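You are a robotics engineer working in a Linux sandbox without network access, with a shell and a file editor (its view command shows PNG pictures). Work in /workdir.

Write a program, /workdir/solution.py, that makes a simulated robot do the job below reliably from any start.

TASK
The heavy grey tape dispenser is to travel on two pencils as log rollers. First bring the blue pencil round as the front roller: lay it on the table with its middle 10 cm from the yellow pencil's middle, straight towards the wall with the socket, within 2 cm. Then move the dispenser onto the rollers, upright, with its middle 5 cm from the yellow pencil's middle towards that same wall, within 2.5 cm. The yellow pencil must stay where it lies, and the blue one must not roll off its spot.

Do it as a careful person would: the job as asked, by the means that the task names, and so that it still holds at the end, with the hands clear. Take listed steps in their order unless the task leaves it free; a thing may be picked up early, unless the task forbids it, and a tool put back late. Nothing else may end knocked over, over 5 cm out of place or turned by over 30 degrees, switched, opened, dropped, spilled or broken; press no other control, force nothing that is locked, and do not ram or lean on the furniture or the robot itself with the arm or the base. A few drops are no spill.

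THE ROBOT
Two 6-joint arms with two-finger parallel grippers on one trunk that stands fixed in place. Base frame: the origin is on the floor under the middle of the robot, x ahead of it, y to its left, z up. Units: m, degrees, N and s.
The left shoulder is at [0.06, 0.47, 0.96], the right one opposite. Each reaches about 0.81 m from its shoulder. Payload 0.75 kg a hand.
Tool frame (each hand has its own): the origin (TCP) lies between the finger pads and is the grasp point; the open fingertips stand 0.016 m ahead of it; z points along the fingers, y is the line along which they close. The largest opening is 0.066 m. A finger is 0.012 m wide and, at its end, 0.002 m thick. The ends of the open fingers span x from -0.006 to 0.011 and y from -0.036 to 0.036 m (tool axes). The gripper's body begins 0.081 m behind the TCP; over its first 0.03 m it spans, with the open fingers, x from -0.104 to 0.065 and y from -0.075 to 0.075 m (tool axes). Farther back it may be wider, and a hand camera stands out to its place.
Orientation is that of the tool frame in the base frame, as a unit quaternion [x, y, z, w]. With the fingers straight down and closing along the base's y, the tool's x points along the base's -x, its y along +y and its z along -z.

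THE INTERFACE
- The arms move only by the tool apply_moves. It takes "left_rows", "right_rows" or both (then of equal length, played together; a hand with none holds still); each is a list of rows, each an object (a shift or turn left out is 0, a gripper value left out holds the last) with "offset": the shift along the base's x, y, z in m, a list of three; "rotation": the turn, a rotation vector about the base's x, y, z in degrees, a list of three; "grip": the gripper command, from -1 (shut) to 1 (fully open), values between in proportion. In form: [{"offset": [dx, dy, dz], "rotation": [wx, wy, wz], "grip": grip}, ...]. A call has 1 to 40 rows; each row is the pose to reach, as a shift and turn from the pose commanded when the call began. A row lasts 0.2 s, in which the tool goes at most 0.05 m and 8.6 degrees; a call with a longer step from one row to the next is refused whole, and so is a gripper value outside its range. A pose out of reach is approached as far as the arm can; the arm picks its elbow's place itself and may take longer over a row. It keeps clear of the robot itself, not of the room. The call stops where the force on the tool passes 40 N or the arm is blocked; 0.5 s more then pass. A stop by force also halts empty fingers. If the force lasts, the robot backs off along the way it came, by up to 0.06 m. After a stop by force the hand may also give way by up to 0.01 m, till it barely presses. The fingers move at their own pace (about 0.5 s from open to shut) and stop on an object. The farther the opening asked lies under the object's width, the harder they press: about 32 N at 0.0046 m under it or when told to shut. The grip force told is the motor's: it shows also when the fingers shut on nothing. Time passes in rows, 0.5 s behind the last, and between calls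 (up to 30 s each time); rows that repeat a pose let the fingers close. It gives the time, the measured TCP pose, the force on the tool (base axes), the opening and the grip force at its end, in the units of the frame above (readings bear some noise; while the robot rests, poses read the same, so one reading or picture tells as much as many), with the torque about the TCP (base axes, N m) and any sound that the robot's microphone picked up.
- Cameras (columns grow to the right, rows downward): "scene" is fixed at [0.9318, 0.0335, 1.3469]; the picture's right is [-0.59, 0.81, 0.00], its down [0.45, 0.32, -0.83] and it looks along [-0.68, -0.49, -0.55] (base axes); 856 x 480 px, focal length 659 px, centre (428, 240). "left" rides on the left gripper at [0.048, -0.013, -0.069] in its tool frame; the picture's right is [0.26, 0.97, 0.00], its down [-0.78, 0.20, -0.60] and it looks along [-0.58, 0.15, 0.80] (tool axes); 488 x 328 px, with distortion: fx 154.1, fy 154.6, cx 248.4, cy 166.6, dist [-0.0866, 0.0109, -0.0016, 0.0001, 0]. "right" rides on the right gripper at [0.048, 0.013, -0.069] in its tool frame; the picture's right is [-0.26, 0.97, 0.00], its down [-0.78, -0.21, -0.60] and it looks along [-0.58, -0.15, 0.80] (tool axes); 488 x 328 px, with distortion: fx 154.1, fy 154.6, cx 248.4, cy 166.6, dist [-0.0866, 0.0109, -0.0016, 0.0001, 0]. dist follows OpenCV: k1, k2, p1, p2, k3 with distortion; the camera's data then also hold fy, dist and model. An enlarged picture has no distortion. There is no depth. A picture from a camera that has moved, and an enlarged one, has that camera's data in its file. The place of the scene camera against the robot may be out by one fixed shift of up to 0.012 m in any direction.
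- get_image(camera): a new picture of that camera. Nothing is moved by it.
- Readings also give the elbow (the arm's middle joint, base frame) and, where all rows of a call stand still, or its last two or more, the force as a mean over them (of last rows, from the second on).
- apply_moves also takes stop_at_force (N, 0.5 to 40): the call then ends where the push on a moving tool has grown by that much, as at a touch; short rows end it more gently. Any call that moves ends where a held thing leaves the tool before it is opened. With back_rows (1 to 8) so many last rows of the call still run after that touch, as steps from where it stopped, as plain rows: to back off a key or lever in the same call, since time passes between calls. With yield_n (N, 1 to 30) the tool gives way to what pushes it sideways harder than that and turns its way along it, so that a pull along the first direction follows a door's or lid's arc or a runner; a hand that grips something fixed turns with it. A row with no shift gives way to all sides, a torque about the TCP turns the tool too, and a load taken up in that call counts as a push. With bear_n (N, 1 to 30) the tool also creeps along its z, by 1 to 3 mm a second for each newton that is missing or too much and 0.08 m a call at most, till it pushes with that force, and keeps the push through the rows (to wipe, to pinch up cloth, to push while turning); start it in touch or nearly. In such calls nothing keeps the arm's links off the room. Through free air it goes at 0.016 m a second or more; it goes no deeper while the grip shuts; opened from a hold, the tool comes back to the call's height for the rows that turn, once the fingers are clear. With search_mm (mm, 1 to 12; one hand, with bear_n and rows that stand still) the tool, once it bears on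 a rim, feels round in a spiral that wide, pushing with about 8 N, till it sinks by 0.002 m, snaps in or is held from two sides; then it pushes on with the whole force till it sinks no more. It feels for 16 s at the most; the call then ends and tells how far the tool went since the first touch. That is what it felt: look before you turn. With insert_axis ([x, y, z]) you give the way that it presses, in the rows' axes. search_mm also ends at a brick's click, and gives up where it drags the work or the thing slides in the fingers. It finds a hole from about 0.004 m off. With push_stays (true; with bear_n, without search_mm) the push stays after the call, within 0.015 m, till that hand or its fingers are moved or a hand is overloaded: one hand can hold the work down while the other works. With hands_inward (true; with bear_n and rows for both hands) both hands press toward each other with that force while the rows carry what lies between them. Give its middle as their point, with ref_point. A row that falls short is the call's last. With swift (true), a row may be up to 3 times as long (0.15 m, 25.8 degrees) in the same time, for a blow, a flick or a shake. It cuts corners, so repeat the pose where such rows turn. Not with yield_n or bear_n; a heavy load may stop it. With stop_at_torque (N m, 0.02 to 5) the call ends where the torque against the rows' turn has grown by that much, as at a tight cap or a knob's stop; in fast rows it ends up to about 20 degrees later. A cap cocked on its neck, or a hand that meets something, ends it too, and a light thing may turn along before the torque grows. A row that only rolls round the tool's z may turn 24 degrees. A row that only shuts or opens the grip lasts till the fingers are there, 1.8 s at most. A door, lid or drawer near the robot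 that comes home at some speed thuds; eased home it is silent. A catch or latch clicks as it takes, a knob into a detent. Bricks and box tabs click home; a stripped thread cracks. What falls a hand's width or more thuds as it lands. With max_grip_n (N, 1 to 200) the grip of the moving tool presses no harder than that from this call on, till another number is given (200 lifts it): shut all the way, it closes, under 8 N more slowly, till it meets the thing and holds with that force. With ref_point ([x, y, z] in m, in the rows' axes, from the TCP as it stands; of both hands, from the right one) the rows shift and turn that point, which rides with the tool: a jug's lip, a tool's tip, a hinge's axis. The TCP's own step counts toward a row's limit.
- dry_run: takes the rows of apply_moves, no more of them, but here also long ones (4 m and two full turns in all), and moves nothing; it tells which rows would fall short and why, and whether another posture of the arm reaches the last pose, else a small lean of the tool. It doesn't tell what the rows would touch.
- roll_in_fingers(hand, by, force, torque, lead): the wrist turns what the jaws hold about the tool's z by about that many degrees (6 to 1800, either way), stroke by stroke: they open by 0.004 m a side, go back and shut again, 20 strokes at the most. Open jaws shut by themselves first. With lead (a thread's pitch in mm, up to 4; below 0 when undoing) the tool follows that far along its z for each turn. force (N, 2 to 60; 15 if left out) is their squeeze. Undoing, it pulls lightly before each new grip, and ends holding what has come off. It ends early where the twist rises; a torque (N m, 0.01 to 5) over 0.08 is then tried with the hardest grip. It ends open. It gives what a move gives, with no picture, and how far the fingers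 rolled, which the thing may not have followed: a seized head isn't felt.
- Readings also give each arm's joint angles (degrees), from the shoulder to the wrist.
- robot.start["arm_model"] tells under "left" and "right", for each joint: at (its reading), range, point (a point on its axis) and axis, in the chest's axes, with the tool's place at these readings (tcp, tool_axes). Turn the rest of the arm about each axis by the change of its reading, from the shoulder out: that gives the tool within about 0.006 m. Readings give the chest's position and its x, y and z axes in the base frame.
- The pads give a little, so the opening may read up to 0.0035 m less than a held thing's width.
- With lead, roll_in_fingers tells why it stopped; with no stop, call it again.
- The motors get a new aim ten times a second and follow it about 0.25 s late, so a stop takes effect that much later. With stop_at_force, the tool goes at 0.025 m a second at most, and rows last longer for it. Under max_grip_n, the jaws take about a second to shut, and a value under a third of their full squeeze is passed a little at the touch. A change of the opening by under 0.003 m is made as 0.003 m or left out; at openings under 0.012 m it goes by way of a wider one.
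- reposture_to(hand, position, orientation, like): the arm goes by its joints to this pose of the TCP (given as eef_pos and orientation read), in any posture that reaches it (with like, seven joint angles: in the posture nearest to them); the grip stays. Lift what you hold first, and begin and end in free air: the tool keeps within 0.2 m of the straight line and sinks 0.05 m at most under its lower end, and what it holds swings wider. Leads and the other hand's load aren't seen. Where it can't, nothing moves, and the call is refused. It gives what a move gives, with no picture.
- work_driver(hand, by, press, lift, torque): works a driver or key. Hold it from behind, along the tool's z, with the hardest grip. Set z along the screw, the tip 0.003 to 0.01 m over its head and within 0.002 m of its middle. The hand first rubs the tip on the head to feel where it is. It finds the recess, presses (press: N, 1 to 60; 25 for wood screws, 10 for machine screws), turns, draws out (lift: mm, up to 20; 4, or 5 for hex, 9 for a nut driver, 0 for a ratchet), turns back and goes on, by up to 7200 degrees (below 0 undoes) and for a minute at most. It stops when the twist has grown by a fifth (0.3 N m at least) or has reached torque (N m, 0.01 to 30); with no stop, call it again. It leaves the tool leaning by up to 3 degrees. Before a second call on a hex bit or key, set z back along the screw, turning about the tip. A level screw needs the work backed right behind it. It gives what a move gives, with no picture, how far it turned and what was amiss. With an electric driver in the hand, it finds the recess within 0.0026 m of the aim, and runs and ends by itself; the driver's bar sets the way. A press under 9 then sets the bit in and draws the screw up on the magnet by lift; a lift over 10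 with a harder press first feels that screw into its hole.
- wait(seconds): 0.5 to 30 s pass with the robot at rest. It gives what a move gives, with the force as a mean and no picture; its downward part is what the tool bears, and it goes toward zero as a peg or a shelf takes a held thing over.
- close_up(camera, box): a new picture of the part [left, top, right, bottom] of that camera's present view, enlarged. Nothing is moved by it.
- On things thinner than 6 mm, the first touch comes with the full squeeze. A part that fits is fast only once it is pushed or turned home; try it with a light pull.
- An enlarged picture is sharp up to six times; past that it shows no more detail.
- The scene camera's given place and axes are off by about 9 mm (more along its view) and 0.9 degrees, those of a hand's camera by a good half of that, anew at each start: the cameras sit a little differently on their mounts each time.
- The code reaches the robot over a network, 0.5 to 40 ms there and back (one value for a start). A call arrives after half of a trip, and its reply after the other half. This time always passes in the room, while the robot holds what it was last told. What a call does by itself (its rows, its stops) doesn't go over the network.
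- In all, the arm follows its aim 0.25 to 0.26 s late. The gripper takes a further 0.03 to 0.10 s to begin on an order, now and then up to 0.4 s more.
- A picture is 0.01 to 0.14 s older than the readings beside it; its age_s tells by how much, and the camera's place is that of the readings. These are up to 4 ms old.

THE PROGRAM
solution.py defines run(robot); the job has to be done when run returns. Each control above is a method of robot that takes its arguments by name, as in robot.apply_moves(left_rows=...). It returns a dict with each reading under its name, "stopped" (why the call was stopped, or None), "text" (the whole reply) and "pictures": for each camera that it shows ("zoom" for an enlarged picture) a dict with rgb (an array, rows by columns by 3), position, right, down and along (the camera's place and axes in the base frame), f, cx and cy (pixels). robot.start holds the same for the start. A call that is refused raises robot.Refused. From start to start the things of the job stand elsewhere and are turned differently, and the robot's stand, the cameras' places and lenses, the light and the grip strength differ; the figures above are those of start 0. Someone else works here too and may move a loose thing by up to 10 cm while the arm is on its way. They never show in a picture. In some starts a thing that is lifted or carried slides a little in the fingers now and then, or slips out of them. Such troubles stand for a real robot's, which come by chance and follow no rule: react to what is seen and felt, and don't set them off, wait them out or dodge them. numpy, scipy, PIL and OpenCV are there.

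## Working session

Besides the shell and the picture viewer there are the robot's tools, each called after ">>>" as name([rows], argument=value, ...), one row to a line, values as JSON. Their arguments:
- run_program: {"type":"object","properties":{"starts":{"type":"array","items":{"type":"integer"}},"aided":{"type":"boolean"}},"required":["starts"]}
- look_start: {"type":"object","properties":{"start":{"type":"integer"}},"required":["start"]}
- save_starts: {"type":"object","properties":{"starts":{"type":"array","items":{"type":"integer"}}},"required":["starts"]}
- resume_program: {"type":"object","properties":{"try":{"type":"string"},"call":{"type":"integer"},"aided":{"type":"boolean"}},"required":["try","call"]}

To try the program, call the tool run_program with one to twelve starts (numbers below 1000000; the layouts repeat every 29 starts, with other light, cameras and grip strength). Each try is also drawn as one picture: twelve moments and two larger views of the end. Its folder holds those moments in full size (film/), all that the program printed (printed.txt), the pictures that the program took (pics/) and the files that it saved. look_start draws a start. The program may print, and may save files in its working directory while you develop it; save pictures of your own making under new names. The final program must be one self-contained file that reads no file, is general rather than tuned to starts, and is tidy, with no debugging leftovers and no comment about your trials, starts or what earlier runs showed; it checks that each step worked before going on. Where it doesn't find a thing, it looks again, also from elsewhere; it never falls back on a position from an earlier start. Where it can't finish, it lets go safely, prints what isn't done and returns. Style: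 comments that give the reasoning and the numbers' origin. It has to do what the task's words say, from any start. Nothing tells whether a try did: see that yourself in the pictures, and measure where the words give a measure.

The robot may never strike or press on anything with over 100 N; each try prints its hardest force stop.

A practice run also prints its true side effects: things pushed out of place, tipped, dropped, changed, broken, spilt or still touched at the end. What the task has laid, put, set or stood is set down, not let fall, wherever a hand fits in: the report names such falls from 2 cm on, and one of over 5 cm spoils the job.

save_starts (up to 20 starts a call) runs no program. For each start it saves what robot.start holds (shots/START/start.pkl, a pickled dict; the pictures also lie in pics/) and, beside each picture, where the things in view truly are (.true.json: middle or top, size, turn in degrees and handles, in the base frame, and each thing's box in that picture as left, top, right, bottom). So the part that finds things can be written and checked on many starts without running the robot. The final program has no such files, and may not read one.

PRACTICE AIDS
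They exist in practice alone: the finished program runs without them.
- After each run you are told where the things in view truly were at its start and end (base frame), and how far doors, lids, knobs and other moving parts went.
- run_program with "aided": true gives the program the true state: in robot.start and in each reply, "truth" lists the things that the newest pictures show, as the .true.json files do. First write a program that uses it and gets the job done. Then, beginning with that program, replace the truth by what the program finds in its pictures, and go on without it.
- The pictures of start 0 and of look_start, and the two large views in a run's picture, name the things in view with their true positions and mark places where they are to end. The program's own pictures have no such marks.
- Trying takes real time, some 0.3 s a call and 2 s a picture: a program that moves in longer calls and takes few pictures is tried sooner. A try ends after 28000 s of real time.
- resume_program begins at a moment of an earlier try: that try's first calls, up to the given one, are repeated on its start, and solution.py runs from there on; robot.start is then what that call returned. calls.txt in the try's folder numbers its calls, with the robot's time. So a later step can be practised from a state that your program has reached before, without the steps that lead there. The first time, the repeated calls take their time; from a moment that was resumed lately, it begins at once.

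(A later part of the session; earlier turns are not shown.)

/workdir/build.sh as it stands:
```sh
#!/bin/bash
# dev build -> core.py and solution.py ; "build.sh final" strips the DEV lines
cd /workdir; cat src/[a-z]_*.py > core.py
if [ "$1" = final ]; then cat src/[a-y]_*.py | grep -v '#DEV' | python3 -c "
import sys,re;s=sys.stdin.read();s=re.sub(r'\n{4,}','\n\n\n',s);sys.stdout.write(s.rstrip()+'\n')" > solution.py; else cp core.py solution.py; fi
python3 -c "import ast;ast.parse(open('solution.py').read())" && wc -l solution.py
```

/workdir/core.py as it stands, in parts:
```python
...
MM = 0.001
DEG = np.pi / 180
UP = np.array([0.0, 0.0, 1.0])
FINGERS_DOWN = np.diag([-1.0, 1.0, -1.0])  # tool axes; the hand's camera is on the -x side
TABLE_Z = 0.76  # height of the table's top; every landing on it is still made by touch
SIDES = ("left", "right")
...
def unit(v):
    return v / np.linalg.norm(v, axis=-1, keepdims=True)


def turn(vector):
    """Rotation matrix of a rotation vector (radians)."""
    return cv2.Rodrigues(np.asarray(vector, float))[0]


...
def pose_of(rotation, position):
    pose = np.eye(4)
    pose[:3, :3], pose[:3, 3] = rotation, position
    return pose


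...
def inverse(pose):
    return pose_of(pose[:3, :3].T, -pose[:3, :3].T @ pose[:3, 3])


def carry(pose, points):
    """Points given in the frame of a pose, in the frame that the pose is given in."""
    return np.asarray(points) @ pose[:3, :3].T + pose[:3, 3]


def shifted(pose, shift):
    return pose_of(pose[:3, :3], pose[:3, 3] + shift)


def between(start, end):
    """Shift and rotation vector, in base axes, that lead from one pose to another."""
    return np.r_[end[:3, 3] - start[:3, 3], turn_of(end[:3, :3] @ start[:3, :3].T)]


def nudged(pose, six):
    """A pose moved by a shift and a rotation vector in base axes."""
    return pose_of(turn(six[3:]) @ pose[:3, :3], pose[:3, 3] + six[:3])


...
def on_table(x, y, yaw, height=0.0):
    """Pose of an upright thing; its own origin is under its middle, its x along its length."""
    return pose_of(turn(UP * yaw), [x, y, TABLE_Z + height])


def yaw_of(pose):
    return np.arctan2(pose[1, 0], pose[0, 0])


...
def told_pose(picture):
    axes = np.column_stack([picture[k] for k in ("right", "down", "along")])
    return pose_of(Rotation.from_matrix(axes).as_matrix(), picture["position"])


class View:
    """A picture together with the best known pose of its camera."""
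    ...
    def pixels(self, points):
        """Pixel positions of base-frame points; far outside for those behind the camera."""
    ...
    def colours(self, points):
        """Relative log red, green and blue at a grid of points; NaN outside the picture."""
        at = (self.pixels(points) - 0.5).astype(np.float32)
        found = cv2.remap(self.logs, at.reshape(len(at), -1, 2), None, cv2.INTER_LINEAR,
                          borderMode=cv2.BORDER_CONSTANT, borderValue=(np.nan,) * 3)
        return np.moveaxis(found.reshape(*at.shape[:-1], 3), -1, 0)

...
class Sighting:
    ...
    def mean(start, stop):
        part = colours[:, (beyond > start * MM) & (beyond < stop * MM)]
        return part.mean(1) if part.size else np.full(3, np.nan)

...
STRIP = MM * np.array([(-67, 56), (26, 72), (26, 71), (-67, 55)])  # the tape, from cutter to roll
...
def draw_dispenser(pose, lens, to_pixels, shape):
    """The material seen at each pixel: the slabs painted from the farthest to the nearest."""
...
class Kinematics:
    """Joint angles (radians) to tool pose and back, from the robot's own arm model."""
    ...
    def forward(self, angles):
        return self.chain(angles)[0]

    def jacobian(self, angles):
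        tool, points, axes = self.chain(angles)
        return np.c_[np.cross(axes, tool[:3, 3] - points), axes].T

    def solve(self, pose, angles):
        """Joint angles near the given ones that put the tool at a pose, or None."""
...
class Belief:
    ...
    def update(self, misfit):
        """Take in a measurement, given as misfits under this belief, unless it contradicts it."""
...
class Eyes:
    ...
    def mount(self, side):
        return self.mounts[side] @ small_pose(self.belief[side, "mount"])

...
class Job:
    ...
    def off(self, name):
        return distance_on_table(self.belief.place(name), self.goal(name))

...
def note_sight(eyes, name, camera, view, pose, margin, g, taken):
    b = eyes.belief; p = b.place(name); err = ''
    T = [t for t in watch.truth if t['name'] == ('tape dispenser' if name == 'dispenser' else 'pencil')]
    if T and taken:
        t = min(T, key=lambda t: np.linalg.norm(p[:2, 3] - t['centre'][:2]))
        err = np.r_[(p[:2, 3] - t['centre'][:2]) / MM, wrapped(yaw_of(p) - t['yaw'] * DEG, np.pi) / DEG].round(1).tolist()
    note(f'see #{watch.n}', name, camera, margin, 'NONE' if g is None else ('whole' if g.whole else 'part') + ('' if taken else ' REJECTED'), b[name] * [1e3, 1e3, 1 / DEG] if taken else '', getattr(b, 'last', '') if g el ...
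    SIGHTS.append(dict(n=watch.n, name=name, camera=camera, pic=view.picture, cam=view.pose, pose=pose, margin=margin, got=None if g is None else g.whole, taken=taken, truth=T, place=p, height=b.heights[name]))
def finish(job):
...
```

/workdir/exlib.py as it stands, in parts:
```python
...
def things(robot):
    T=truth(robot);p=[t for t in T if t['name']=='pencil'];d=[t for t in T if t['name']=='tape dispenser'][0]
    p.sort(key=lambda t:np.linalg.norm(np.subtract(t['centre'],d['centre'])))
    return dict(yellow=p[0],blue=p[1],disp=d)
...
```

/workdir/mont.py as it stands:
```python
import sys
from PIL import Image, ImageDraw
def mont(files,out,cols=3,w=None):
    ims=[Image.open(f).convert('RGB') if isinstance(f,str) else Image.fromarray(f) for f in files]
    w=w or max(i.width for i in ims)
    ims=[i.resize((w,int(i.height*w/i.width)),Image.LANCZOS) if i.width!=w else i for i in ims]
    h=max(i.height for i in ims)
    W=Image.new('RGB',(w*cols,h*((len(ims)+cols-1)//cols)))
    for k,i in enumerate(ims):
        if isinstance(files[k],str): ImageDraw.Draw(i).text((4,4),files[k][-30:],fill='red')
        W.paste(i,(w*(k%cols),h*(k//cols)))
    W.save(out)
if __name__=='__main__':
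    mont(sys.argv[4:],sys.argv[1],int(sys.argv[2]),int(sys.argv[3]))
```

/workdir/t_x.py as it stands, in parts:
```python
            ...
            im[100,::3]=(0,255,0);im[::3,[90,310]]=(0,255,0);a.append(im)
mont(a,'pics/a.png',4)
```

```bash
cd /workdir && sed -i 's/b\[name\] \* \[1e3, 1e3, 1 \/ DEG\]/b[name] \/ [MM, MM, DEG, MM, DEG, DEG]/; s/, height=b.heights\[name\]//' src/z_dev.py && cat > mock.py <<'E'
"""crude local stand-in for the robot: python3 mock.py START [event ...]
events: move:NAME:dx:dy[:dist]  slip:NAME:way[:pencil_push]  """
import sys,os,pickle,json,runpy,numpy as np,cv2,exlib
import core as C
from core import *
class Refused(Exception):pass
class Mock:
    Refused=Refused
    def __init__(s,start,events=()):
        s.start=pickle.load(open(f'/workdir/shots/{start}/start.pkl','rb'));rng=np.random.default_rng(start)
        class r: pass
        r.start={'truth':json.load(open(f'/workdir/shots/{start}/pics/000_scene.true.json'))['things']}
        T=exlib.things(r);T['dispenser']=T.pop('disp')
        s.T={k:on_table(*t['centre'][:2],t['yaw']*DEG) for k,t in T.items()};s.T0=dict(s.T)
        s.K={k:Kinematics(s.start,k) for k in SIDES};s.q={k:s.K[k].at.copy() for k in SIDES};s.c=dict(s.q)
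        s.off={k:rng.normal(size=6)*np.array([.4,.4,.5,1.5,1.5,1.5])*DEG for k in SIDES}
        s.mount={k:inverse(s.K[k].forward(s.q[k]))@told_pose(s.start['pictures'][k]) for k in SIDES}
        s.w=dict.fromkeys(SIDES,.066);s.held={};s.t=0;s.ev=[e.split(':') for e in events];s.way=0;s.base=dict(s.start['pictures'])
        s.start['pictures']={c:s.get_image(c)['pictures'][c] for c in s.base}
    def tool(s,k): return s.K[k].forward(s.q[k]+s.off[k])
    def floor(s,n,P):
        if n!='dispenser':return TABLE_Z
        on=[(np.abs(carry(inverse(P)@s.T[p],np.outer(np.linspace(-1,1,60),[.086,0,0]))[:,:2])<[.075,.029]).all(1).any() for p in('yellow','blue')]
        return TABLE_Z+.0037*sum(on)
    def apply_moves(s,left_rows=None,right_rows=None,**kw):
        k,rows=('left',left_rows) if left_rows else('right',right_rows);K=s.K[k];c0=K.forward(s.c[k]);last=c0;stopped=None
        if not 1<=len(rows)<=40:raise Refused('rows')
        P=[nudged(c0,np.r_[r.get('offset',[0,0,0]),np.array(r.get('rotation',[0,0,0]))*DEG]) for r in rows]
        for a,b in zip([c0]+P,P):
            g=between(a,b)
            if np.linalg.norm(g[:3])>.05 or np.linalg.norm(g[3:])>8.6*DEG:raise Refused(f'step {g}')
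        for r,p in zip(rows,P):
            before=s.tool(k);c=K.solve(p,s.c[k])
            if c is None or (c<K.limits[:,0]).any() or (c>K.limits[:,1]).any(): print('MOCK out of reach');continue
            s.c[k]=c;L=np.array([.2,1.1,.4,.5,.2,.15])*DEG*.9;s.q[k]=np.clip(s.q[k],c-L,c+L);t=s.tool(k)
            deep=TABLE_Z-carry(t,[.0025,0,.016])[2]
            if k in s.held:n,h=s.held[k];deep=max(deep,s.floor(n,t@h)-(t@h)[2,3])
            if deep>0:s.q[k]=K.solve(shifted(t,UP*deep),s.q[k]+s.off[k])-s.off[k];t=s.tool(k)
            if k in s.held:s.T[n]=t@h;s.way+=np.linalg.norm(t[:3,3]-before[:3,3])
            for e in list(s.ev):
                if e[0]=='move' and np.linalg.norm(t[:3,3]-s.T[e[1]][:3,3])<float((e+[.22])[4]):
                    s.T[e[1]]=nudged(s.T[e[1]],np.array([float(e[2]),float(e[3]),0,0,0,.06]));s.ev.remove(e);print('MOCK',e)
                if e[0]=='slip' and k in s.held and n==e[1] and s.way>float(e[2]):
                    s.drop(k);s.w[k]=.0186*(n=='dispenser');s.ev.remove(e);stopped='the held thing left the tool';print('MOCK',e)
                    for p in('yellow','blue'):s.T[p]=s.T[p]@pose_of(np.eye(3),[float((e+[0])[3]),0,0])
            if stopped:s.c[k]=s.q[k];break
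            if 'grip' in r:
                s.w[k]=(r['grip']+1)*.033
                for n,(wd,tol) in dict(yellow=(.006,.012),blue=(.006,.012),dispenser=(.058,.005)).items():
                    l=carry(inverse(s.T[n]),carry(t,[0,0,.016]))
                    if s.w[k]<wd and abs(l[0])<.05 and abs(l[1])<tol and l[2]<(.035 if wd>.01 else .004):
                        s.w[k]=wd;s.held[k]=n,inverse(t)@s.T[n]@pose_of(np.eye(3),[0,l[1],0]);s.way=0
                    elif s.w[k]>wd and s.held.get(k,[0])[0]==n:s.drop(k)
        s.t+=.2*len(rows)+.5;o=dict(stopped=stopped,text='',time_s=round(s.t,1))
        for k in SIDES:
            p=s.K[k].forward(s.q[k]);o.update({k+'_eef_pos':p[:3,3].round(4).tolist(),k+'_orientation':Rotation.from_matrix(p[:3,:3]).as_quat().round(3).tolist(),k+'_joint angles':np.insert(s.q[k]/DEG,2,0).round(1).tolist(),k+'_gripper_width':s.w[k],k+'_finger_force':32*(k in s.held),k+'_ft_force':[0,0,4+1200*max(deep,0)],k+'_torque':[0,0,0]})
        return o
    def drop(s,k):
        n,_=s.held.pop(k);P=s.T[n];f=s.floor(n,P)
        if P[2,3]-f>.003:print('MOCK fall',n,round(P[2,3]-f,3))
        s.T[n]=on_table(*P[:2,3],yaw_of(P),f-TABLE_Z)
    def shot(s,cam,box=None):
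        p=dict(s.base[cam]);h,w=p['rgb'].shape[:2];told=true=told_pose(p)
        if cam!='scene':told=s.K[cam].forward(s.q[cam])@s.mount[cam];true=s.tool(cam)@s.mount[cam]
        else:true=nudged(told,np.array([.008,-.01,.005,.01,-.008,.005]))
        p.update(position=told[:3,3],right=told[:3,0],down=told[:3,1],along=told[:3,2])
        if box:
            b=np.array([[box[0],box[1]],[box[2],box[3]]],float)
            b=cv2.undistortPoints(b[None],np.array([[p['f'],0,p['cx']],[0,p['f'],p['cy']],[0,0,1]]),p.pop('dist',None)).reshape(2,2);p.pop('fy',0)
            f=min(np.array([w,h])/(b[1]-b[0]));p.update(f=f,cx=w/2-f*b[:,0].mean(),cy=h/2-f*b[:,1].mean())
        im=np.zeros((h,w,3),np.uint8)+np.uint8([215,180,140]);p['rgb']=im;v=View(p,true)
        for n,col in(('yellow',(215,180,40)),('blue',(40,70,150))):
            if np.linalg.norm(s.T[n][:2,3]-true[:2,3])>2.2*(true[2,3]-TABLE_Z)+.1:continue
            ax=s.T[n][:3,0];m=carry(s.T[n],[0,0,.0037]);sd=unit(np.cross(true[:3,3]-m,ax))*.0037
            for a,b,c in[(-.086,-.076,(215,130,120)),(-.076,-.0623,(170,170,175)),(.0726,.084,(225,160,100))]+[(a,a+.01349,col) for a in np.arange(10)*.01349-.0623]:
                Q=np.array([m+a*ax+sd,m+b*ax+sd,m+b*ax-sd,m+a*ax-sd])
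                if carry(inverse(true),Q)[:,2].min()>.02:cv2.fillPoly(im,[np.int32((v.pixels(Q)-.5)*16)],c,8,4)
        if carry(inverse(true),s.T['dispenser'][:3,3])[2]>.04 and np.linalg.norm(s.T['dispenser'][:2,3]-true[:2,3])<2.2*(true[2,3]-TABLE_Z):
            d=draw_dispenser(s.T['dispenser'],true[:3,3],v.pixels,(h,w))
            for i,c in((1,(115,113,116)),(2,(150,140,85)),(3,(20,20,20))):im[d==i]=c
        return p
    def get_image(s,camera):return dict(pictures={camera:s.shot(camera)})
    def close_up(s,camera,box):return dict(pictures={'zoom':s.shot(camera,box)})
if __name__=='__main__':
    m=Mock(int(sys.argv[1]),sys.argv[2:]);os.makedirs('/tmp/mock',exist_ok=True);os.chdir('/tmp/mock');open('dev.txt','w')
    runpy.run_path('/workdir/solution.py')['run'](m)
    w=m.T0['dispenser'][:2,0];print('MOCK end',sys.argv[1:],[round(1e3*float(np.linalg.norm(m.T[n][:2,3]-m.T0['yellow'][:2,3]-a*w)),1) for n,a in(('yellow',0),('blue',.1),('dispenser',.05))])
E
./build.sh; time python3 mock.py 2; python3 mock.py 27;python3 mock.py 0;  python3 mock.py 2 slip:dispenser:0.07:0.03
```

```text
1243 solution.py
done
calls 154 t 122.3 off [1.1, 4.0, 4.4]
MOCK end ['2'] [0.0, 2.8, 4.6]
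done
calls 195 t 157.1 off [1.5, 6.1, 0.2]
MOCK end ['27'] [0.0, 5.0, 1.4]
done
calls 145 t 112.6 off [1.0, 7.1, 3.1]
MOCK end ['0'] [0.0, 6.4, 3.2]
MOCK fall dispenser 0.023
MOCK ['slip', 'dispenser', '0.07', '0.03']
the left arm stopped: the held thing left the tool; looking again
done
calls 349 t 280.3 off [1.9, 2.0, 3.0]
MOCK end ['2', 'slip:dispenser:0.07:0.03'] [1.7, 2.1, 4.0]
real	0m40.002s
user	0m44.212s
sys	0m0.625s
```

>>> run_program(starts=[2,0,1,27], aided=true)

```text
start 2: the program ran to its end; ended at 795 s after 824 calls; force stops 0; side effects: none; picture: runs/009_start2/film.png
truly, at the start (base frame, m): pencil middle [0.399, -0.14, 0.764], turned -90.0 degrees; table front strip top [0.325, -0.17, 0.76], turned -90.0 degrees; tape dispenser middle [0.381, 0.13, 0.796], turned 0.0 degrees; pencil middle [0.322, -0.006, 0.764], turned -90.0 degrees; blue card middle [0.535, 0.185, 0.76], its own corners [[0.476, 0.222, 0.76], [0.481, 0.14, 0.76], [0.594, 0.148, 0.76], [0.589, 0.23, 0.76]], 100% lying open; water brush middle [0.514, -0.119, 0.772], turned 147.0 degrees; pen cap middle [0.536, 0.046, 0.771], turned -105.0 degrees; gift box lid middle [0.535, 0.33, 0.788], turned -94.0 degrees; blank white card middle [0.517, -0.366, 0.765], its own corners [[0.475, -0.422, 0.765], [0.557, -0.423, 0.765], [0.559, -0.31, 0.765], [0.477, -0.309, 0.765]], 100% lying open; gift box middle [0.535, 0.33, 0.776], turned -94.0 degrees; harbour brush pen middle [0.588, 0.03, 0.77], turned -105.0 degrees; lagoon brush pen middle [0.606, 0.037, 0.77], turned 72.0 degrees; flamingo card middle [0.619, -0.098, 0.765], its own corners [[0.557, -0.065, 0.765], [0.568, -0.147, 0.765], [0.68, -0.131, 0.765], [0.669, -0.05, 0.765]], 100% lying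 open; terry cloth middle [0.644, -0.268, 0.772], its own corners [[0.656, -0.173, 0.768], [0.629, -0.319, 0.768], [0.631, -0.402, 0.772], [0.604, -0.191, 0.781]], 52% lying open; glass craft mat middle [0.65, -0.171, 0.762], turned -90.0 degrees; rubber stamp middle [0.655, 0.26, 0.772], turned -96.0 degrees
truly, at the end (base frame, m): pencil middle [0.423, -0.006, 0.764], turned -90.0 degrees; table front strip top [0.325, -0.17, 0.76], turned -90.0 degrees; tape dispenser middle [0.36, 0.13, 0.796], turned -2.0 degrees; pencil middle [0.32, -0.006, 0.764], turned -92.0 degrees; tumbler middle [0.54, 0.47, 0.806], turned -90.0 degrees; gift box lid middle [0.535, 0.33, 0.788], turned -94.0 degrees; sponge middle [0.53, -0.525, 0.776]; blank white card middle [0.517, -0.366, 0.765], its own corners [[0.475, -0.422, 0.765], [0.557, -0.423, 0.765], [0.559, -0.31, 0.765], [0.477, -0.309, 0.765]], 100% lying open; gift box middle [0.535, 0.33, 0.776], turned -94.0 degrees; measuring jug middle [0.67, 0.58, 0.832], turned 10.0 degrees
the dispenser is sliding out of the fingers; looking again
the dispenser is sliding out of the fingers; looking again
the dispenser is sliding out of the fingers; looking again
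the dispenser is sliding out of the fingers; looking again
the dispenser is sliding out of the fingers; looking again
the dispenser is sliding out of the fingers; looking again
the dispenser is sliding out of the fingers; looking again
the dispenser is sliding out of the fingers; looking again
the dispenser is sliding out of the fingers; looking again
the dispenser is sliding out of the fingers; looking again
the dispenser is sliding out of the fingers; looking again
the dispenser is sliding out of the fingers; looking again
the dispenser is sliding out of the fingers; looking again
the dispenser is sliding out of the fingers; looking again
the dispenser is sliding out of the fingers; looking again
the dispenser is sliding out of the fingers; looking again
the dispenser is sliding out of the fingers; looking again
not done
calls 824 t 794.6 off [2.8, 0.8, 136.5]

start 0: the program crashed; ended at 283 s after 270 calls; force stops 4, the hardest at 40 N; side effects: tape dispenser was let fall 4 cm into its place; picture: runs/009_start0/film.png
truly, at the start (base frame, m): pencil middle [0.42, -0.776, 0.764], turned -135.0 degrees; table front strip top [0.392, -0.704, 0.76], turned -135.0 degrees; tape dispenser middle [0.689, -0.421, 0.796], turned -45.0 degrees; pencil middle [0.507, -0.575, 0.764], turned -135.0 degrees
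truly, at the end (base frame, m): pencil middle [0.577, -0.643, 0.764], turned -135.0 degrees; table front strip top [0.392, -0.704, 0.76], turned -135.0 degrees; tape dispenser middle [0.682, -0.428, 0.796], turned -48.0 degrees; pencil middle [0.507, -0.575, 0.764], turned -135.0 degrees; blue card middle [0.792, -0.601, 0.76], its own corners [[0.776, -0.533, 0.76], [0.722, -0.595, 0.76], [0.808, -0.669, 0.76], [0.862, -0.607, 0.76]], 100% lying open; gift box lid middle [0.894, -0.499, 0.788], turned -139.0 degrees; gift box middle [0.894, -0.499, 0.776], turned -139.0 degrees; pen cap middle [0.694, -0.7, 0.771], turned -150.0 degrees; pen cap middle [0.712, -0.707, 0.771], turned 27.0 degrees; pen cap middle [0.696, -0.732, 0.771], turned -140.0 degrees; pen cap middle [0.684, -0.739, 0.771], turned 29.0 degrees; pen cap middle [0.669, -0.739, 0.771], turned -148.0 degrees; tumbler middle [0.997, -0.403, 0.806], turned -135.0 degrees; rubber stamp middle [0.93, -0.633, 0.772], turned -141.0 degrees; harbour brush pen middle [0.72, -0.749, 0.77], turned -150.0 degrees; rubber stamp middle [0.983, -0.58, 0.772], turned -136.0 degrees
the right arm stopped: stopped in row 2 (right hand): the force on the tool passed its limit at 40 N (the readings are from after the stop); the commanded pose is now the measured one; looking again
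the right arm stopped: stopped in row 2 (right hand): the force on the tool passed its limit at 40 N (the readings are from after the stop); the commanded pose is now the measured one; looking again
the dispenser is sliding out of the fingers; looking again
the right arm stopped: stopped in row 4 (right hand): the force on the tool passed its limit at 40 N (the readings are from after the stop); the commanded pose is now the measured one; looking again
the dispenser is sliding out of the fingers; looking again
Traceback (most recent call last):
  File "solution.py", line 1146, in recover
    self.set_down(place)
    ~~~~~~~~~~~~~^^^^^^^
  File "solution.py", line 1099, in set_down
    self.let_go(place[2, 3])
    ~~~~~~~~~~~^^^^^^^^^^^^^
  File "solution.py", line 1114, in let_go
    arm.go(backed(tool, distance), pace=8 * MM)
    ~~~~~~^^^^^^^^^^^^^^^^^^^^^^^^^^^^^^^^^^^^^
  File "solution.py", line 736, in go
    raise Setback(f"a pose is out of the {self.side} arm's reach")
<run_path>.Setback: a pose is out of the right arm's reach

During handling of the above exception, another exception occurred:

Traceback (most recent call last):
  File "solution.py", line 1199, in run
    job.recover()
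    ~~~~~~~~~~~^^
  File "solution.py", line 1148, in recover
    self.let_go(TABLE_Z)
    ~~~~~~~~~~~^^^^^^^^^
  File "solution.py", line 1102, in let_go
    arm, (name, hold) = self.arm, self.held
         ^^^^^^^^^^^^
TypeError: cannot unpack non-iterable NoneType object

start 1: the program ran to its end; ended at 131 s after 129 calls; force stops 0; side effects: none; picture: runs/009_start1/film.png
truly, at the start (base frame, m): pencil middle [0.401, -0.181, 0.764], turned -90.0 degrees; table front strip top [0.325, -0.17, 0.76], turned -90.0 degrees; tape dispenser middle [0.343, 0.127, 0.796], turned 0.0 degrees; pencil middle [0.321, -0.034, 0.764], turned -90.0 degrees; water brush middle [0.514, -0.119, 0.772], turned 147.0 degrees; brush head middle [0.57, -0.078, 0.772], turned 151.0 degrees; pen cap middle [0.536, 0.046, 0.771], turned -105.0 degrees; blue card middle [0.535, 0.185, 0.76], its own corners [[0.476, 0.222, 0.76], [0.481, 0.14, 0.76], [0.594, 0.148, 0.76], [0.589, 0.23, 0.76]], 100% lying open; blank white card middle [0.517, -0.366, 0.765], its own corners [[0.475, -0.422, 0.765], [0.557, -0.423, 0.765], [0.559, -0.31, 0.765], [0.477, -0.309, 0.765]], 100% lying open; flamingo card middle [0.619, -0.098, 0.765], its own corners [[0.557, -0.065, 0.765], [0.568, -0.147, 0.765], [0.68, -0.131, 0.765], [0.669, -0.05, 0.765]], 100% lying open; gift box lid middle [0.535, 0.33, 0.788], turned -94.0 degrees; terry cloth middle [0.644, -0.268, 0.772], its own corners [[0.656, -0.173, 0.768], [0.629, -0.319, 0.768], [0.631, -0.402, 0.772], [0.604, -0.191, 0.781]], 52% lying open; glass craft mat middle [0.65, -0.171, 0.762], turned -90.0 degrees; harbour brush pen middle [0.588, 0.03, 0.77], turned -105.0 degrees; melon brush pen middle [0.599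, -0.014, 0.77], turned -103.0 degrees; gift box middle [0.535, 0.33, 0.776], turned -94.0 degrees
truly, at the end (base frame, m): pencil middle [0.424, -0.039, 0.764], turned -89.0 degrees; table front strip top [0.325, -0.17, 0.76], turned -90.0 degrees; tape dispenser middle [0.369, -0.035, 0.803], turned 1.0 degrees; pencil middle [0.321, -0.034, 0.764], turned -89.0 degrees; tumbler middle [0.54, 0.47, 0.806], turned -90.0 degrees; sponge middle [0.53, -0.525, 0.776]; blank white card middle [0.517, -0.366, 0.765], its own corners [[0.475, -0.422, 0.765], [0.557, -0.423, 0.765], [0.559, -0.31, 0.765], [0.477, -0.309, 0.765]], 100% lying open; gift box lid middle [0.535, 0.33, 0.788], turned -94.0 degrees; gift box middle [0.535, 0.33, 0.776], turned -94.0 degrees
done
calls 129 t 130.8 off [0.3, 6.1, 2.6]

start 27: the program ran to its end; ended at 787 s after 817 calls; force stops 3, the hardest at 40 N; side effects: none; picture: runs/009_start27/film.png
truly, at the start (base frame, m): pencil middle [0.447, -0.183, 0.764], turned -90.0 degrees; table front strip top [0.375, -0.22, 0.76], turned -90.0 degrees; tape dispenser middle [0.351, 0.159, 0.796], turned 0.0 degrees; pencil middle [0.356, -0.087, 0.764], turned -90.0 degrees; water brush middle [0.564, -0.169, 0.772], turned 147.0 degrees; blank white card middle [0.567, -0.416, 0.765], its own corners [[0.525, -0.472, 0.765], [0.607, -0.473, 0.765], [0.609, -0.36, 0.765], [0.527, -0.359, 0.765]], 100% lying open; terry cloth middle [0.694, -0.318, 0.772], its own corners [[0.706, -0.223, 0.768], [0.679, -0.369, 0.768], [0.681, -0.452, 0.772], [0.654, -0.241, 0.781]], 52% lying open; flamingo card middle [0.669, -0.148, 0.765], its own corners [[0.607, -0.115, 0.765], [0.618, -0.197, 0.765],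 [0.73, -0.181, 0.765], [0.719, -0.1, 0.765]], 100% lying open; glass craft mat middle [0.7, -0.221, 0.762], turned -90.0 degrees; pen cap middle [0.586, -0.004, 0.771], turned -105.0 degrees; blue card middle [0.585, 0.135, 0.76], its own corners [[0.526, 0.172, 0.76], [0.531, 0.09, 0.76], [0.644, 0.098, 0.76], [0.639, 0.18, 0.76]], 100% lying open; melon brush pen middle [0.649, -0.064, 0.77], turned -103.0 degrees; sponge middle [0.58, -0.575, 0.776]; rosehip brush pen middle [0.659, -0.053, 0.77], turned 74.0 degrees; harbour brush pen middle [0.638, -0.02, 0.77], turned -105.0 degrees; foxglove brush pen middle [0.663, -0.04, 0.77], turned -95.0 degrees
truly, at the end (base frame, m): pencil middle [0.452, -0.107, 0.764], turned -89.0 degrees; table front strip top [0.375, -0.22, 0.76], turned -90.0 degrees; tape dispenser middle [0.394, 0.057, 0.796], turned 1.0 degrees; pencil middle [0.353, -0.061, 0.764], turned -90.0 degrees; tumbler middle [0.59, 0.42, 0.806], turned -90.0 degrees; blank white card middle [0.567, -0.416, 0.765], its own corners [[0.525, -0.472, 0.765], [0.607, -0.473, 0.765], [0.609, -0.36, 0.765], [0.527, -0.359, 0.765]], 100% lying open; sponge middle [0.58, -0.575, 0.776]; gift box lid middle [0.585, 0.28, 0.788], turned -94.0 degrees
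the dispenser is sliding out of the fingers; looking again
the dispenser is sliding out of the fingers; looking again
the dispenser is sliding out of the fingers; looking again
the dispenser is sliding out of the fingers; looking again
the dispenser is sliding out of the fingers; looking again
the dispenser is sliding out of the fingers; looking again
the right arm stopped: stopped in row 6 (right hand): the force on the tool passed its limit at 40 N (the readings are from after the stop); the commanded pose is now the measured one; looking again
a finger came down on the dispenser; looking again
the right arm stopped: stopped in row 6 (right hand): the force on the tool passed its limit at 40 N (the readings are from after the stop); the commanded pose is now the measured one; looking again
a pose is out of the right arm's reach; looking again
the right arm stopped: stopped in row 6 (right hand): the force on the tool passed its limit at 40 N (the readings are from after the stop); the commanded pose is now the measured one; looking again
the dispenser is sliding out of the fingers; looking again
the dispenser is sliding out of the fingers; looking again
the dispenser is sliding out of the fingers; looking again
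the dispenser is sliding out of the fingers; looking again
the dispenser is sliding out of the fingers; looking again
the dispenser is sliding out of the fingers; looking again
the dispenser is sliding out of the fingers; looking again
the dispenser is sliding out of the fingers; looking again
not done
calls 817 t 787.3 off [20.8, 20.3, 143.2]
```

```bash
cd /workdir && echo S2; grep -E "slid|TRUE" runs/009_start2/dev.txt | head -12 | cut -c1-120; echo S1; grep -E "slid|TRUE" runs/009_start1/dev.txt | head -30 | paste - - | cut -c1-150 | awk 'NR%3==1'; grep -E "w 0.05" runs/009_start1/dev.txt | cut -c1-100; echo S0; grep -nE "SETBACK|plan|STATE" runs/009_start0/dev.txt | cut -c1-100; echo S27;  grep -nE "SETBACK|plan|STATE" runs/009_start27/dev.txt | cut -c1-80 | head -34
```

```text
S2
     TRUE [([0.381, 0.13, 0.796], 0.0, 0, [0.76, 0.832])]
     TRUE [([0.379, 0.132, 0.811], 0.0, 2, [0.773, 0.849])]
slid [16.7 12.5] -35.5 -40.9
SETBACK the dispenser is sliding out of the fingers
     TRUE [([0.379, 0.132, 0.796], 1.0, 0, [0.76, 0.832])]
     TRUE [([0.378, 0.135, 0.811], 0.0, 1, [0.774, 0.849])]
slid [14.  8.] 7.0 7.1
     TRUE [([0.381, 0.132, 0.833], 0.0, 0, [0.797, 0.869])]
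slid [17.4 12.1] -6.5 -5.2
     TRUE [([0.381, 0.119, 0.827], 0.0, 1, [0.789, 0.865])]
slid [12.6  7.9] 8.1 1.7
     TRUE [([0.379, 0.109, 0.834], 0.0, 0, [0.798, 0.87])]
S1
     TRUE [([0.343, 0.128, 0.796], 0.0, 0, [0.76, 0.832])]	     TRUE [([0.34, 0.13, 0.816], 1.0, 1, [0.778, 0.853])]
slid [21.9 18.9] -1.7 1.115	     TRUE [([0.348, 0.105, 0.825], 0.0, 1, [0.789, 0.862])]
slid [19.8 19. ] -2.7 -5.6	     TRUE [([0.353, 0.069, 0.824], 0.0, 0, [0.788, 0.86])]
slid [21.3 18.6] -1.4 0.36	     TRUE [([0.357, 0.035, 0.826], 1.0, 1, [0.79, 0.862])]
slid [18.9 12.5] 7.8 11.9	     TRUE [([0.366, 0.001, 0.835], 0.0, 1, [0.797, 0.872])]
  #75 t85.4 left 4 [345.5 134.7 781.7] F [-1.0, -0.5, 9.6] T [0.65, 0.27, 0.07] w 0.058 33.0   
  #77 t87.4 left 7 [341.3 136.4 801.2] F [-0.1, 0.3, -16.8] T [-0.2, -0.27, -0.07] w 0.058 33.2   
  #79 t88.8 left 4 [346.9 134.2 812.9] F [0.7, -1.3, -14.5] T [0.24, 0.27, 0.06] w 0.058 32.9   
  #81 t90.1 left 4 [346.5 119.6 817.6] F [-11.4, 14.3, -3.7] T [-0.2, -0.22, -0.08] w 0.058 33.6   
  #83 t91.3 left 3 [350.7 111.7 811.1] F [-11.3, 15.3, -3.3] T [-0.26, -0.14, -0.02] w 0.058 33.0   
  #85 t92.6 left 4 [349.2  97.1 811. ] F [-10.8, 16.3, -3.3] T [-0.23, -0.25, -0.1] w 0.058 32.9   
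  #87 t93.8 left 3 [355.2  88.9 808.1] F [-11.3, 17.7, -2.7] T [-0.33, -0.11, 0.01] w 0.058 33.4   
  #89 t95.1 left 4 [355.8  75.7 809.9] F [-11.7, 17.6, -3.8] T [-0.35, -0.12, -0.04] w 0.058 33.4   
  #91 t96.2 left 3 [356.1  64.7 808. ] F [-11.7, 17.3, -3.9] T [-0.18, -0.07, -0.04] w 0.058 33.1   
  #93 t97.6 left 4 [359.4  52.5 809.5] F [-13.0, 19.6, -4.0] T [-0.37, -0.11, 0.0] w 0.058 32.9   
  #95 t98.7 left 3 [359.5  41.3 811.4] F [-13.3, 20.2, -3.8] T [-0.25, -0.21, -0.07] w 0.058 33.3   
  #97 t99.9 left 3 [365.2  31.7 810.2] F [-14.3, 22.5, -3.8] T [-0.37, -0.1, 0.01] w 0.058 33.1   
  #99 t101.2 left 4 [364.   17.2 817.5] F [-15.0, 23.6, -3.9] T [-0.24, -0.2, 0.01] w 0.058 32.9   
  #101 t102.4 left 3 [368.7   7.9 820.4] F [-15.6, 26.3, -3.5] T [-0.35, -0.01, -0.05] w 0.058 32.9 
  #103 t103.7 left 4 [366.6  -4.9 812.3] F [-16.0, 27.5, -4.5] T [-0.26, -0.25, -0.03] w 0.058 33.3 
  #105 t105.1 left 4 [372.6 -14.8 814.2] F [-18.3, 30.1, -4.8] T [-0.36, -0.08, 0.04] w 0.058 32.7  
  #107 t106.4 left 4 [371.1 -28.3 812.6] F [-18.6, 31.3, -4.1] T [-0.26, -0.21, -0.06] w 0.058 33.3 
  #109 t107.4 left 2 [375.  -26.7 807.6] F [-1.0, 1.3, -0.4] T [0.19, 0.18, -0.02] w 0.058 32.9   
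  #110 t108.3 left 2 [371.8 -27.2 801.7] F [-4.1, 6.7, -1.3] T [0.2, 0.26, 0.04] w 0.058 33.4   
  #111 t109.2 left 2 [372.2 -27.9 800.8] F [4.4, -6.4, -0.2] T [0.29, 0.28, 0.06] w 0.058 33.0   
  #112 t110.1 left 2 [372.2 -27.8 798.4] F [3.5, -4.4, 0.5] T [0.26, 0.3, 0.05] w 0.058 32.8   
  #113 t111.1 left 2 [371.7 -26.7 792.9] F [-9.2, 14.8, -2.6] T [0.0, 0.17, 0.07] w 0.058 32.8   
  #114 t112.0 left 2 [371.6 -27.  790.6] F [-4.2, 7.6, -1.0] T [0.22, 0.28, 0.01] w 0.058 33.6   
  #115 t112.9 left 2 [371.9 -27.5 789.1] F [-10.0, 16.7, -0.2] T [-0.08, 0.19, 0.02] w 0.058 32.8   
  #116 t113.8 left 2 [372.2 -27.4 789.1] F [-13.7, 22.4, 2.6] T [0.28, 0.4, 0.0] w 0.058 32.9   
  #117 t114.8 left 2 [372.9 -27.4 788.7] F [-12.0, 19.3, 4.2] T [0.51, 0.43, -0.01] w 0.058 32.7   
  #118 t115.7 left 2 [373.4 -27.8 788.7] F [1.8, -2.9, 9.0] T [0.74, 0.5, 0.0] w 0.058 32.9   
  #119 t116.6 left 2 [373.4 -28.3 788.7] F [-10.7, 17.9, 9.8] T [0.74, 0.48, -0.01] w 0.058 32.9   
  #120 t117.4 left 1 [373.6 -28.  788.9] F [-14.6, 24.6, -5.7] T [-0.37, -0.08, 0.0] w 0.058 32.7   
S0
12:STATE [  0.  203.3 240. ]
13:plan blue right 0.0 [ 0.575 -0.632  0.76 ]
20:STATE [  0.  205.2 240.5]
21:plan blue right 0.0 [ 0.569 -0.65   0.76 ]
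104:STATE [  0.    0.4 239.5]
105:plan dispenser right 16.0 [ 0.538 -0.612  0.767]
147:SETBACK the right arm stopped: stopped in row 2 (right hand): the force on the tool passed its l
182:STATE [  0.7   2.4 235.8]
183:plan dispenser right 16.0 [ 0.54  -0.612  0.767]
223:SETBACK the right arm stopped: stopped in row 2 (right hand): the force on the tool passed its l
258:STATE [  1.1   2.8 231.8]
259:plan dispenser right 12.0 [ 0.54  -0.612  0.767]
298:SETBACK the dispenser is sliding out of the fingers
321:STATE [  1.    2.5 227.3]
322:plan dispenser right 12.0 [ 0.54  -0.612  0.767]
359:SETBACK the right arm stopped: stopped in row 4 (right hand): the force on the tool passed its l
394:STATE [  1.    2.2 225.2]
395:plan dispenser right 8.0 [ 0.54  -0.612  0.767]
431:SETBACK the dispenser is sliding out of the fingers
S27
11:STATE [  0.   96.3 251.8]
12:plan blue right 0.0 [ 0.46  -0.079  0.76 ]
89:STATE [  0.    4.3 252.2]
90:plan dispenser left 20.0 [ 0.412 -0.047  0.767]
129:SETBACK the dispenser is sliding out of the fingers
164:STATE [  0.3   4.2 260.4]
165:plan dispenser left 20.0 [ 0.412 -0.049  0.767]
208:SETBACK the dispenser is sliding out of the fingers
249:STATE [  0.3   4.4 250.3]
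250:plan dispenser left 20.0 [ 0.412 -0.048  0.767]
285:SETBACK the dispenser is sliding out of the fingers
320:STATE [  0.4   4.4 256.6]
321:plan dispenser left 20.0 [ 0.411 -0.048  0.767]
392:SETBACK the dispenser is sliding out of the fingers
439:STATE [  0.4   4.4 163. ]
440:plan dispenser left 20.0 [ 0.411 -0.048  0.767]
475:SETBACK the dispenser is sliding out of the fingers
506:STATE [  0.3   4.6 168.6]
507:plan dispenser left 20.0 [ 0.411 -0.048  0.767]
570:SETBACK the dispenser is sliding out of the fingers
613:STATE [  3.1   3.5 101.2]
614:plan dispenser right 8.0 [ 0.411 -0.083  0.767]
652:SETBACK the right arm stopped: stopped in row 6 (right hand): the force on t
676:STATE [  3.2   5.7 104.5]
677:plan dispenser right 8.0 [ 0.411 -0.083  0.767]
706:SETBACK a finger came down on the dispenser
715:STATE [  3.1   6.5 102.8]
716:plan dispenser right 12.0 [ 0.411 -0.083  0.767]
752:SETBACK the right arm stopped: stopped in row 6 (right hand): the force on t
776:STATE [  3.9  12.5 105.4]
777:plan dispenser right 4.0 [ 0.41  -0.083  0.767]
784:SETBACK a pose is out of the right arm's reach
791:STATE [  3.1  13.6 103.6]
792:plan dispenser right 8.0 [ 0.41  -0.083  0.767]
```

```bash
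cd /workdir && sed -n '138,150p' runs/009_start0/dev.txt | cut -c1-130; echo; sed -n '643,652p;696,706p' runs/009_start27/dev.txt | cut -c1-130; cat > t_tau.py <<'E'
from core import *;import re,pickle,sys,glob
# friction torques from logged force/torque; orientation approximated from the plan (lean)
for run in sys.argv[1:]:
    s=int(run.split('start')[1])%29;d=pickle.load(open(f'shots/{s}/start.pkl','rb'));K={k:Kinematics(d,k) for k in SIDES};R=None;out={k:[] for k in SIDES}
    for l in open(f'runs/{run}/dev.txt'):
        w=l.split()
        if w[0]=='plan':
            wall=-45*DEG*(s==0);R=turn(UP*(wall+(w[1]!='dispenser')*np.pi/2))@turn([0,-float(w[3])*DEG,0])@FINGERS_DOWN;load=w[1]=='dispenser'
        m=re.match(r'  #\d+ t\S+ (\w+) \d+ \[(.*?)\] F \[(.*?)\] T \[(.*?)\] w (\S+) (\S+)',l)
        if m and R is not None and float(m[6])>20:
            p=np.array(m[2].split(),float)*MM;F=np.array((m[3]+','+m[4]).split(','),float);k=K[m[1]];q=k.solve(pose_of(R,p),k.at)
            if q is not None and p[2]>.802: out[m[1]].append(np.r_[k.jacobian(q).T@(F+[0,0,6*load,0,0,0]),q[2]/DEG,np.linalg.norm(F[:3]),load])
    for k in SIDES:
        for ld in(0,1):
            a=np.array([o for o in out[k] if o[8]==ld])
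            if len(a)>3: print(run,k,ld,'min',a[:,:6].min(0).round(2),'max',a[:,:6].max(0).round(2),'top',a[a[:,7].argmax(),6:8].round(1))
E
python3 t_tau.py 009_start0 009_start1 009_start2 009_start27
```

```text
  #84 t86.0 right 7 [ 684.6 -421.3  802.2] F [-12.7, -1.3, -11.4] T [-0.06, -0.39, 0.06] w 0.058 31.9   
go right [ 0.688 -0.424  0.819] left [ 3.8 -0.3 14.6]
     TRUE [([0.687, -0.421, 0.812], -45.0, 2, [0.774, 0.85])]
slid [17.8 16.4] -10.3 -14.7
  #86 t87.0 right 2 [ 687.4 -423.8  802. ] F [34.9, 5.0, -9.4] T [0.06, 0.45, -0.08] w 0.058 31.6   
go right [ 0.688 -0.424  0.808] left [0.9 2.2 4.5]
     TRUE [([0.689, -0.423, 0.811], -45.0, 1, [0.775, 0.848])]
slid [18.1 15.3] -6.6 -8.5
  #88 t87.9 right 4 [ 684.2 -424.4  794.9] F [-36.7, -4.7, -3.2] T [0.1, -0.33, 0.03] w 0.058 32.4 stopped in row 2 (right hand): 
SETBACK the right arm stopped: stopped in row 2 (right hand): the force on the tool passed its limit at 40 N (the readings are fro
  #89 t88.9 right 2 [ 682.8 -424.6  786.4] F [25.5, 3.1, 8.4] T [0.48, 0.46, 0.12] w 0.058 32.3   
go right [ 0.683 -0.427  0.791] left [1.3 0.2 2.5]
  #90 t89.8 right 2 [ 684.9 -423.7  786.6] F [11.8, 2.2, 5.9] T [-0.03, 0.35, -0.04] w 0.058 31.9   

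  #363 t355.0 right 3 [390.5  11.6 807.1] F [-15.9, -26.3, 2.3] T [0.04, 0.13, 0.01] w 0.066 0.0   
go right [0.393 0.019 0.803] left [-0.715 -0.182 -1.198]
  #364 t356.1 right 3 [390.1  11.1 796. ] F [4.5, 8.7, 4.2] T [-0.47, 0.09, 0.0] w 0.066 0.5   
go right [0.395 0.018 0.795] left [ 0.8 -0.4  1.9]
  #365 t357.2 right 3 [394.3  10.7 791.9] F [6.2, 9.9, 1.6] T [-0.22, 0.26, -0.1] w 0.066 0.1   
go right [0.396 0.018 0.787] left [-2.3 -0.7 -2. ]
  #366 t359.1 right 4 [394.6   9.8 791.6] F [4.1, 8.6, 5.4] T [-0.39, 0.33, -0.14] w 0.058 30.7   
     TRUE [([0.391, 0.015, 0.8], 0.0, 8, [0.76, 0.84])]
  #368 t360.8 right 6 [384.7   4.1 794.8] F [-16.5, -26.3, -2.7] T [0.32, -0.11, 0.04] w 0.058 31.3 stopped in row 6 (right hand):
SETBACK the right arm stopped: stopped in row 6 (right hand): the force on the tool passed its limit at 40 N (the readings are fro
  #397 t384.4 right 3 [376.9  15.9 833.8] F [-10.7, -17.1, 3.2] T [-0.19, 0.07, -0.01] w 0.066 0.0   
go right [0.382 0.023 0.831] left [ 0.189 -0.829 -0.137]
  #398 t385.5 right 3 [376.4  11.9 818.6] F [15.5, 28.4, -2.2] T [-0.35, 0.08, -0.03] w 0.066 0.1   
go right [0.383 0.023 0.825] left [1.7 2.6 8.1]
  #399 t386.4 right 2 [380.8  14.8 823.4] F [3.1, 5.8, -4.4] T [-0.19, 0.23, -0.09] w 0.066 0.0   
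go right [0.384 0.022 0.818] left [-1.7 -0.9 -3.8]
  #400 t387.7 right 4 [379.1  11.1 808.4] F [1.0, 2.1, 0.6] T [0.02, -0.04, -0.03] w 0.066 0.1   
go right [0.385 0.021 0.811] left [1.  2.2 4.2]
  #401 t388.6 right 2 [380.7  14.2 811.8] F [-15.3, -24.3, 2.4] T [-0.23, 0.0, -0.08] w 0.066 0.1   
go right [0.386 0.021 0.803] left [ 0.6 -1.5 -7.2]
SETBACK a finger came down on the dispenser
009_start0 right 0 min [-0.5   0.98 -4.42 -0.21 -3.84 -0.06] max [-0.09  1.3   5.48 -0.12  3.51  0.01] top [74.6 19.7]
009_start0 right 1 min [-0.91 -3.26 -6.03 -0.19 -5.87 -0.02] max [0.94 5.01 4.41 0.46 4.26 0.06] top [30.9 34. ]
009_start1 left 1 min [-0.93 -2.79 -1.01 -0.17  0.14 -0.08] max [0.11 4.09 8.89 0.19 6.92 0.06] top [43.2 36.6]
009_start1 right 0 min [-0.19  0.85 -4.33 -0.17 -3.18 -0.08] max [0.15 4.37 6.9  0.11 5.34 0.04] top [47.2 28.2]
009_start2 left 1 min [-0.99 -9.66 -5.69 -0.7  -3.94 -0.11] max [0.51 4.34 5.79 0.19 3.97 0.14] top [91.3 26.4]
009_start2 right 0 min [-0.54 -3.54 -3.17 -0.12 -1.67 -0.05] max [0.24 4.17 7.49 0.19 6.4  0.08] top [36.3 34. ]
009_start27 left 1 min [-1.7  -3.85 -4.31 -0.49 -2.65 -0.14] max [0.59 4.48 7.11 0.42 5.02 0.15] top [59.5 26.8]
009_start27 right 0 min [-0.26  1.61  1.89 -0.27 -0.36 -0.09] max [0.13 3.95 6.36 0.19 4.61 0.08] top [57.8 24.6]
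```

```bash
cd /workdir && cat > t_tape.py <<'E'
from core import *;import pickle
from mont import mont
ims=[]
for r in ('009_start2','009_start0','009_start1','009_start27'):
    S=[s for s in pickle.load(open(f'runs/{r}/sights.pkl','rb')) if s['name']=='tape'] if r!='009_start0' else []
    for s in S[:1]+S[8:9]:
        v=View(s['pic'],s['cam'])
        x,y=np.meshgrid(np.arange(-50,25,.25)*MM,np.arange(-30,30,.25)*MM,indexing='ij')
        g=np.stack([x,y,np.interp(x,*STRIP[:2].T)],-1);R,G,B=np.nan_to_num(v.colours(g))
        at=v.pixels(g).astype(np.float32);rgb=cv2.remap(s['pic']['rgb'],at,None,1)
        f=lambda a:np.repeat(np.uint8(np.clip(a*400+128,0,255))[...,None],3,2)
        ims.append(np.hstack([rgb,f(G-R),f(2*G-R-B)]))
mont(ims,'pics/a.png',2,720)
E
python3 t_tape.py
```

```text
(no output)
```

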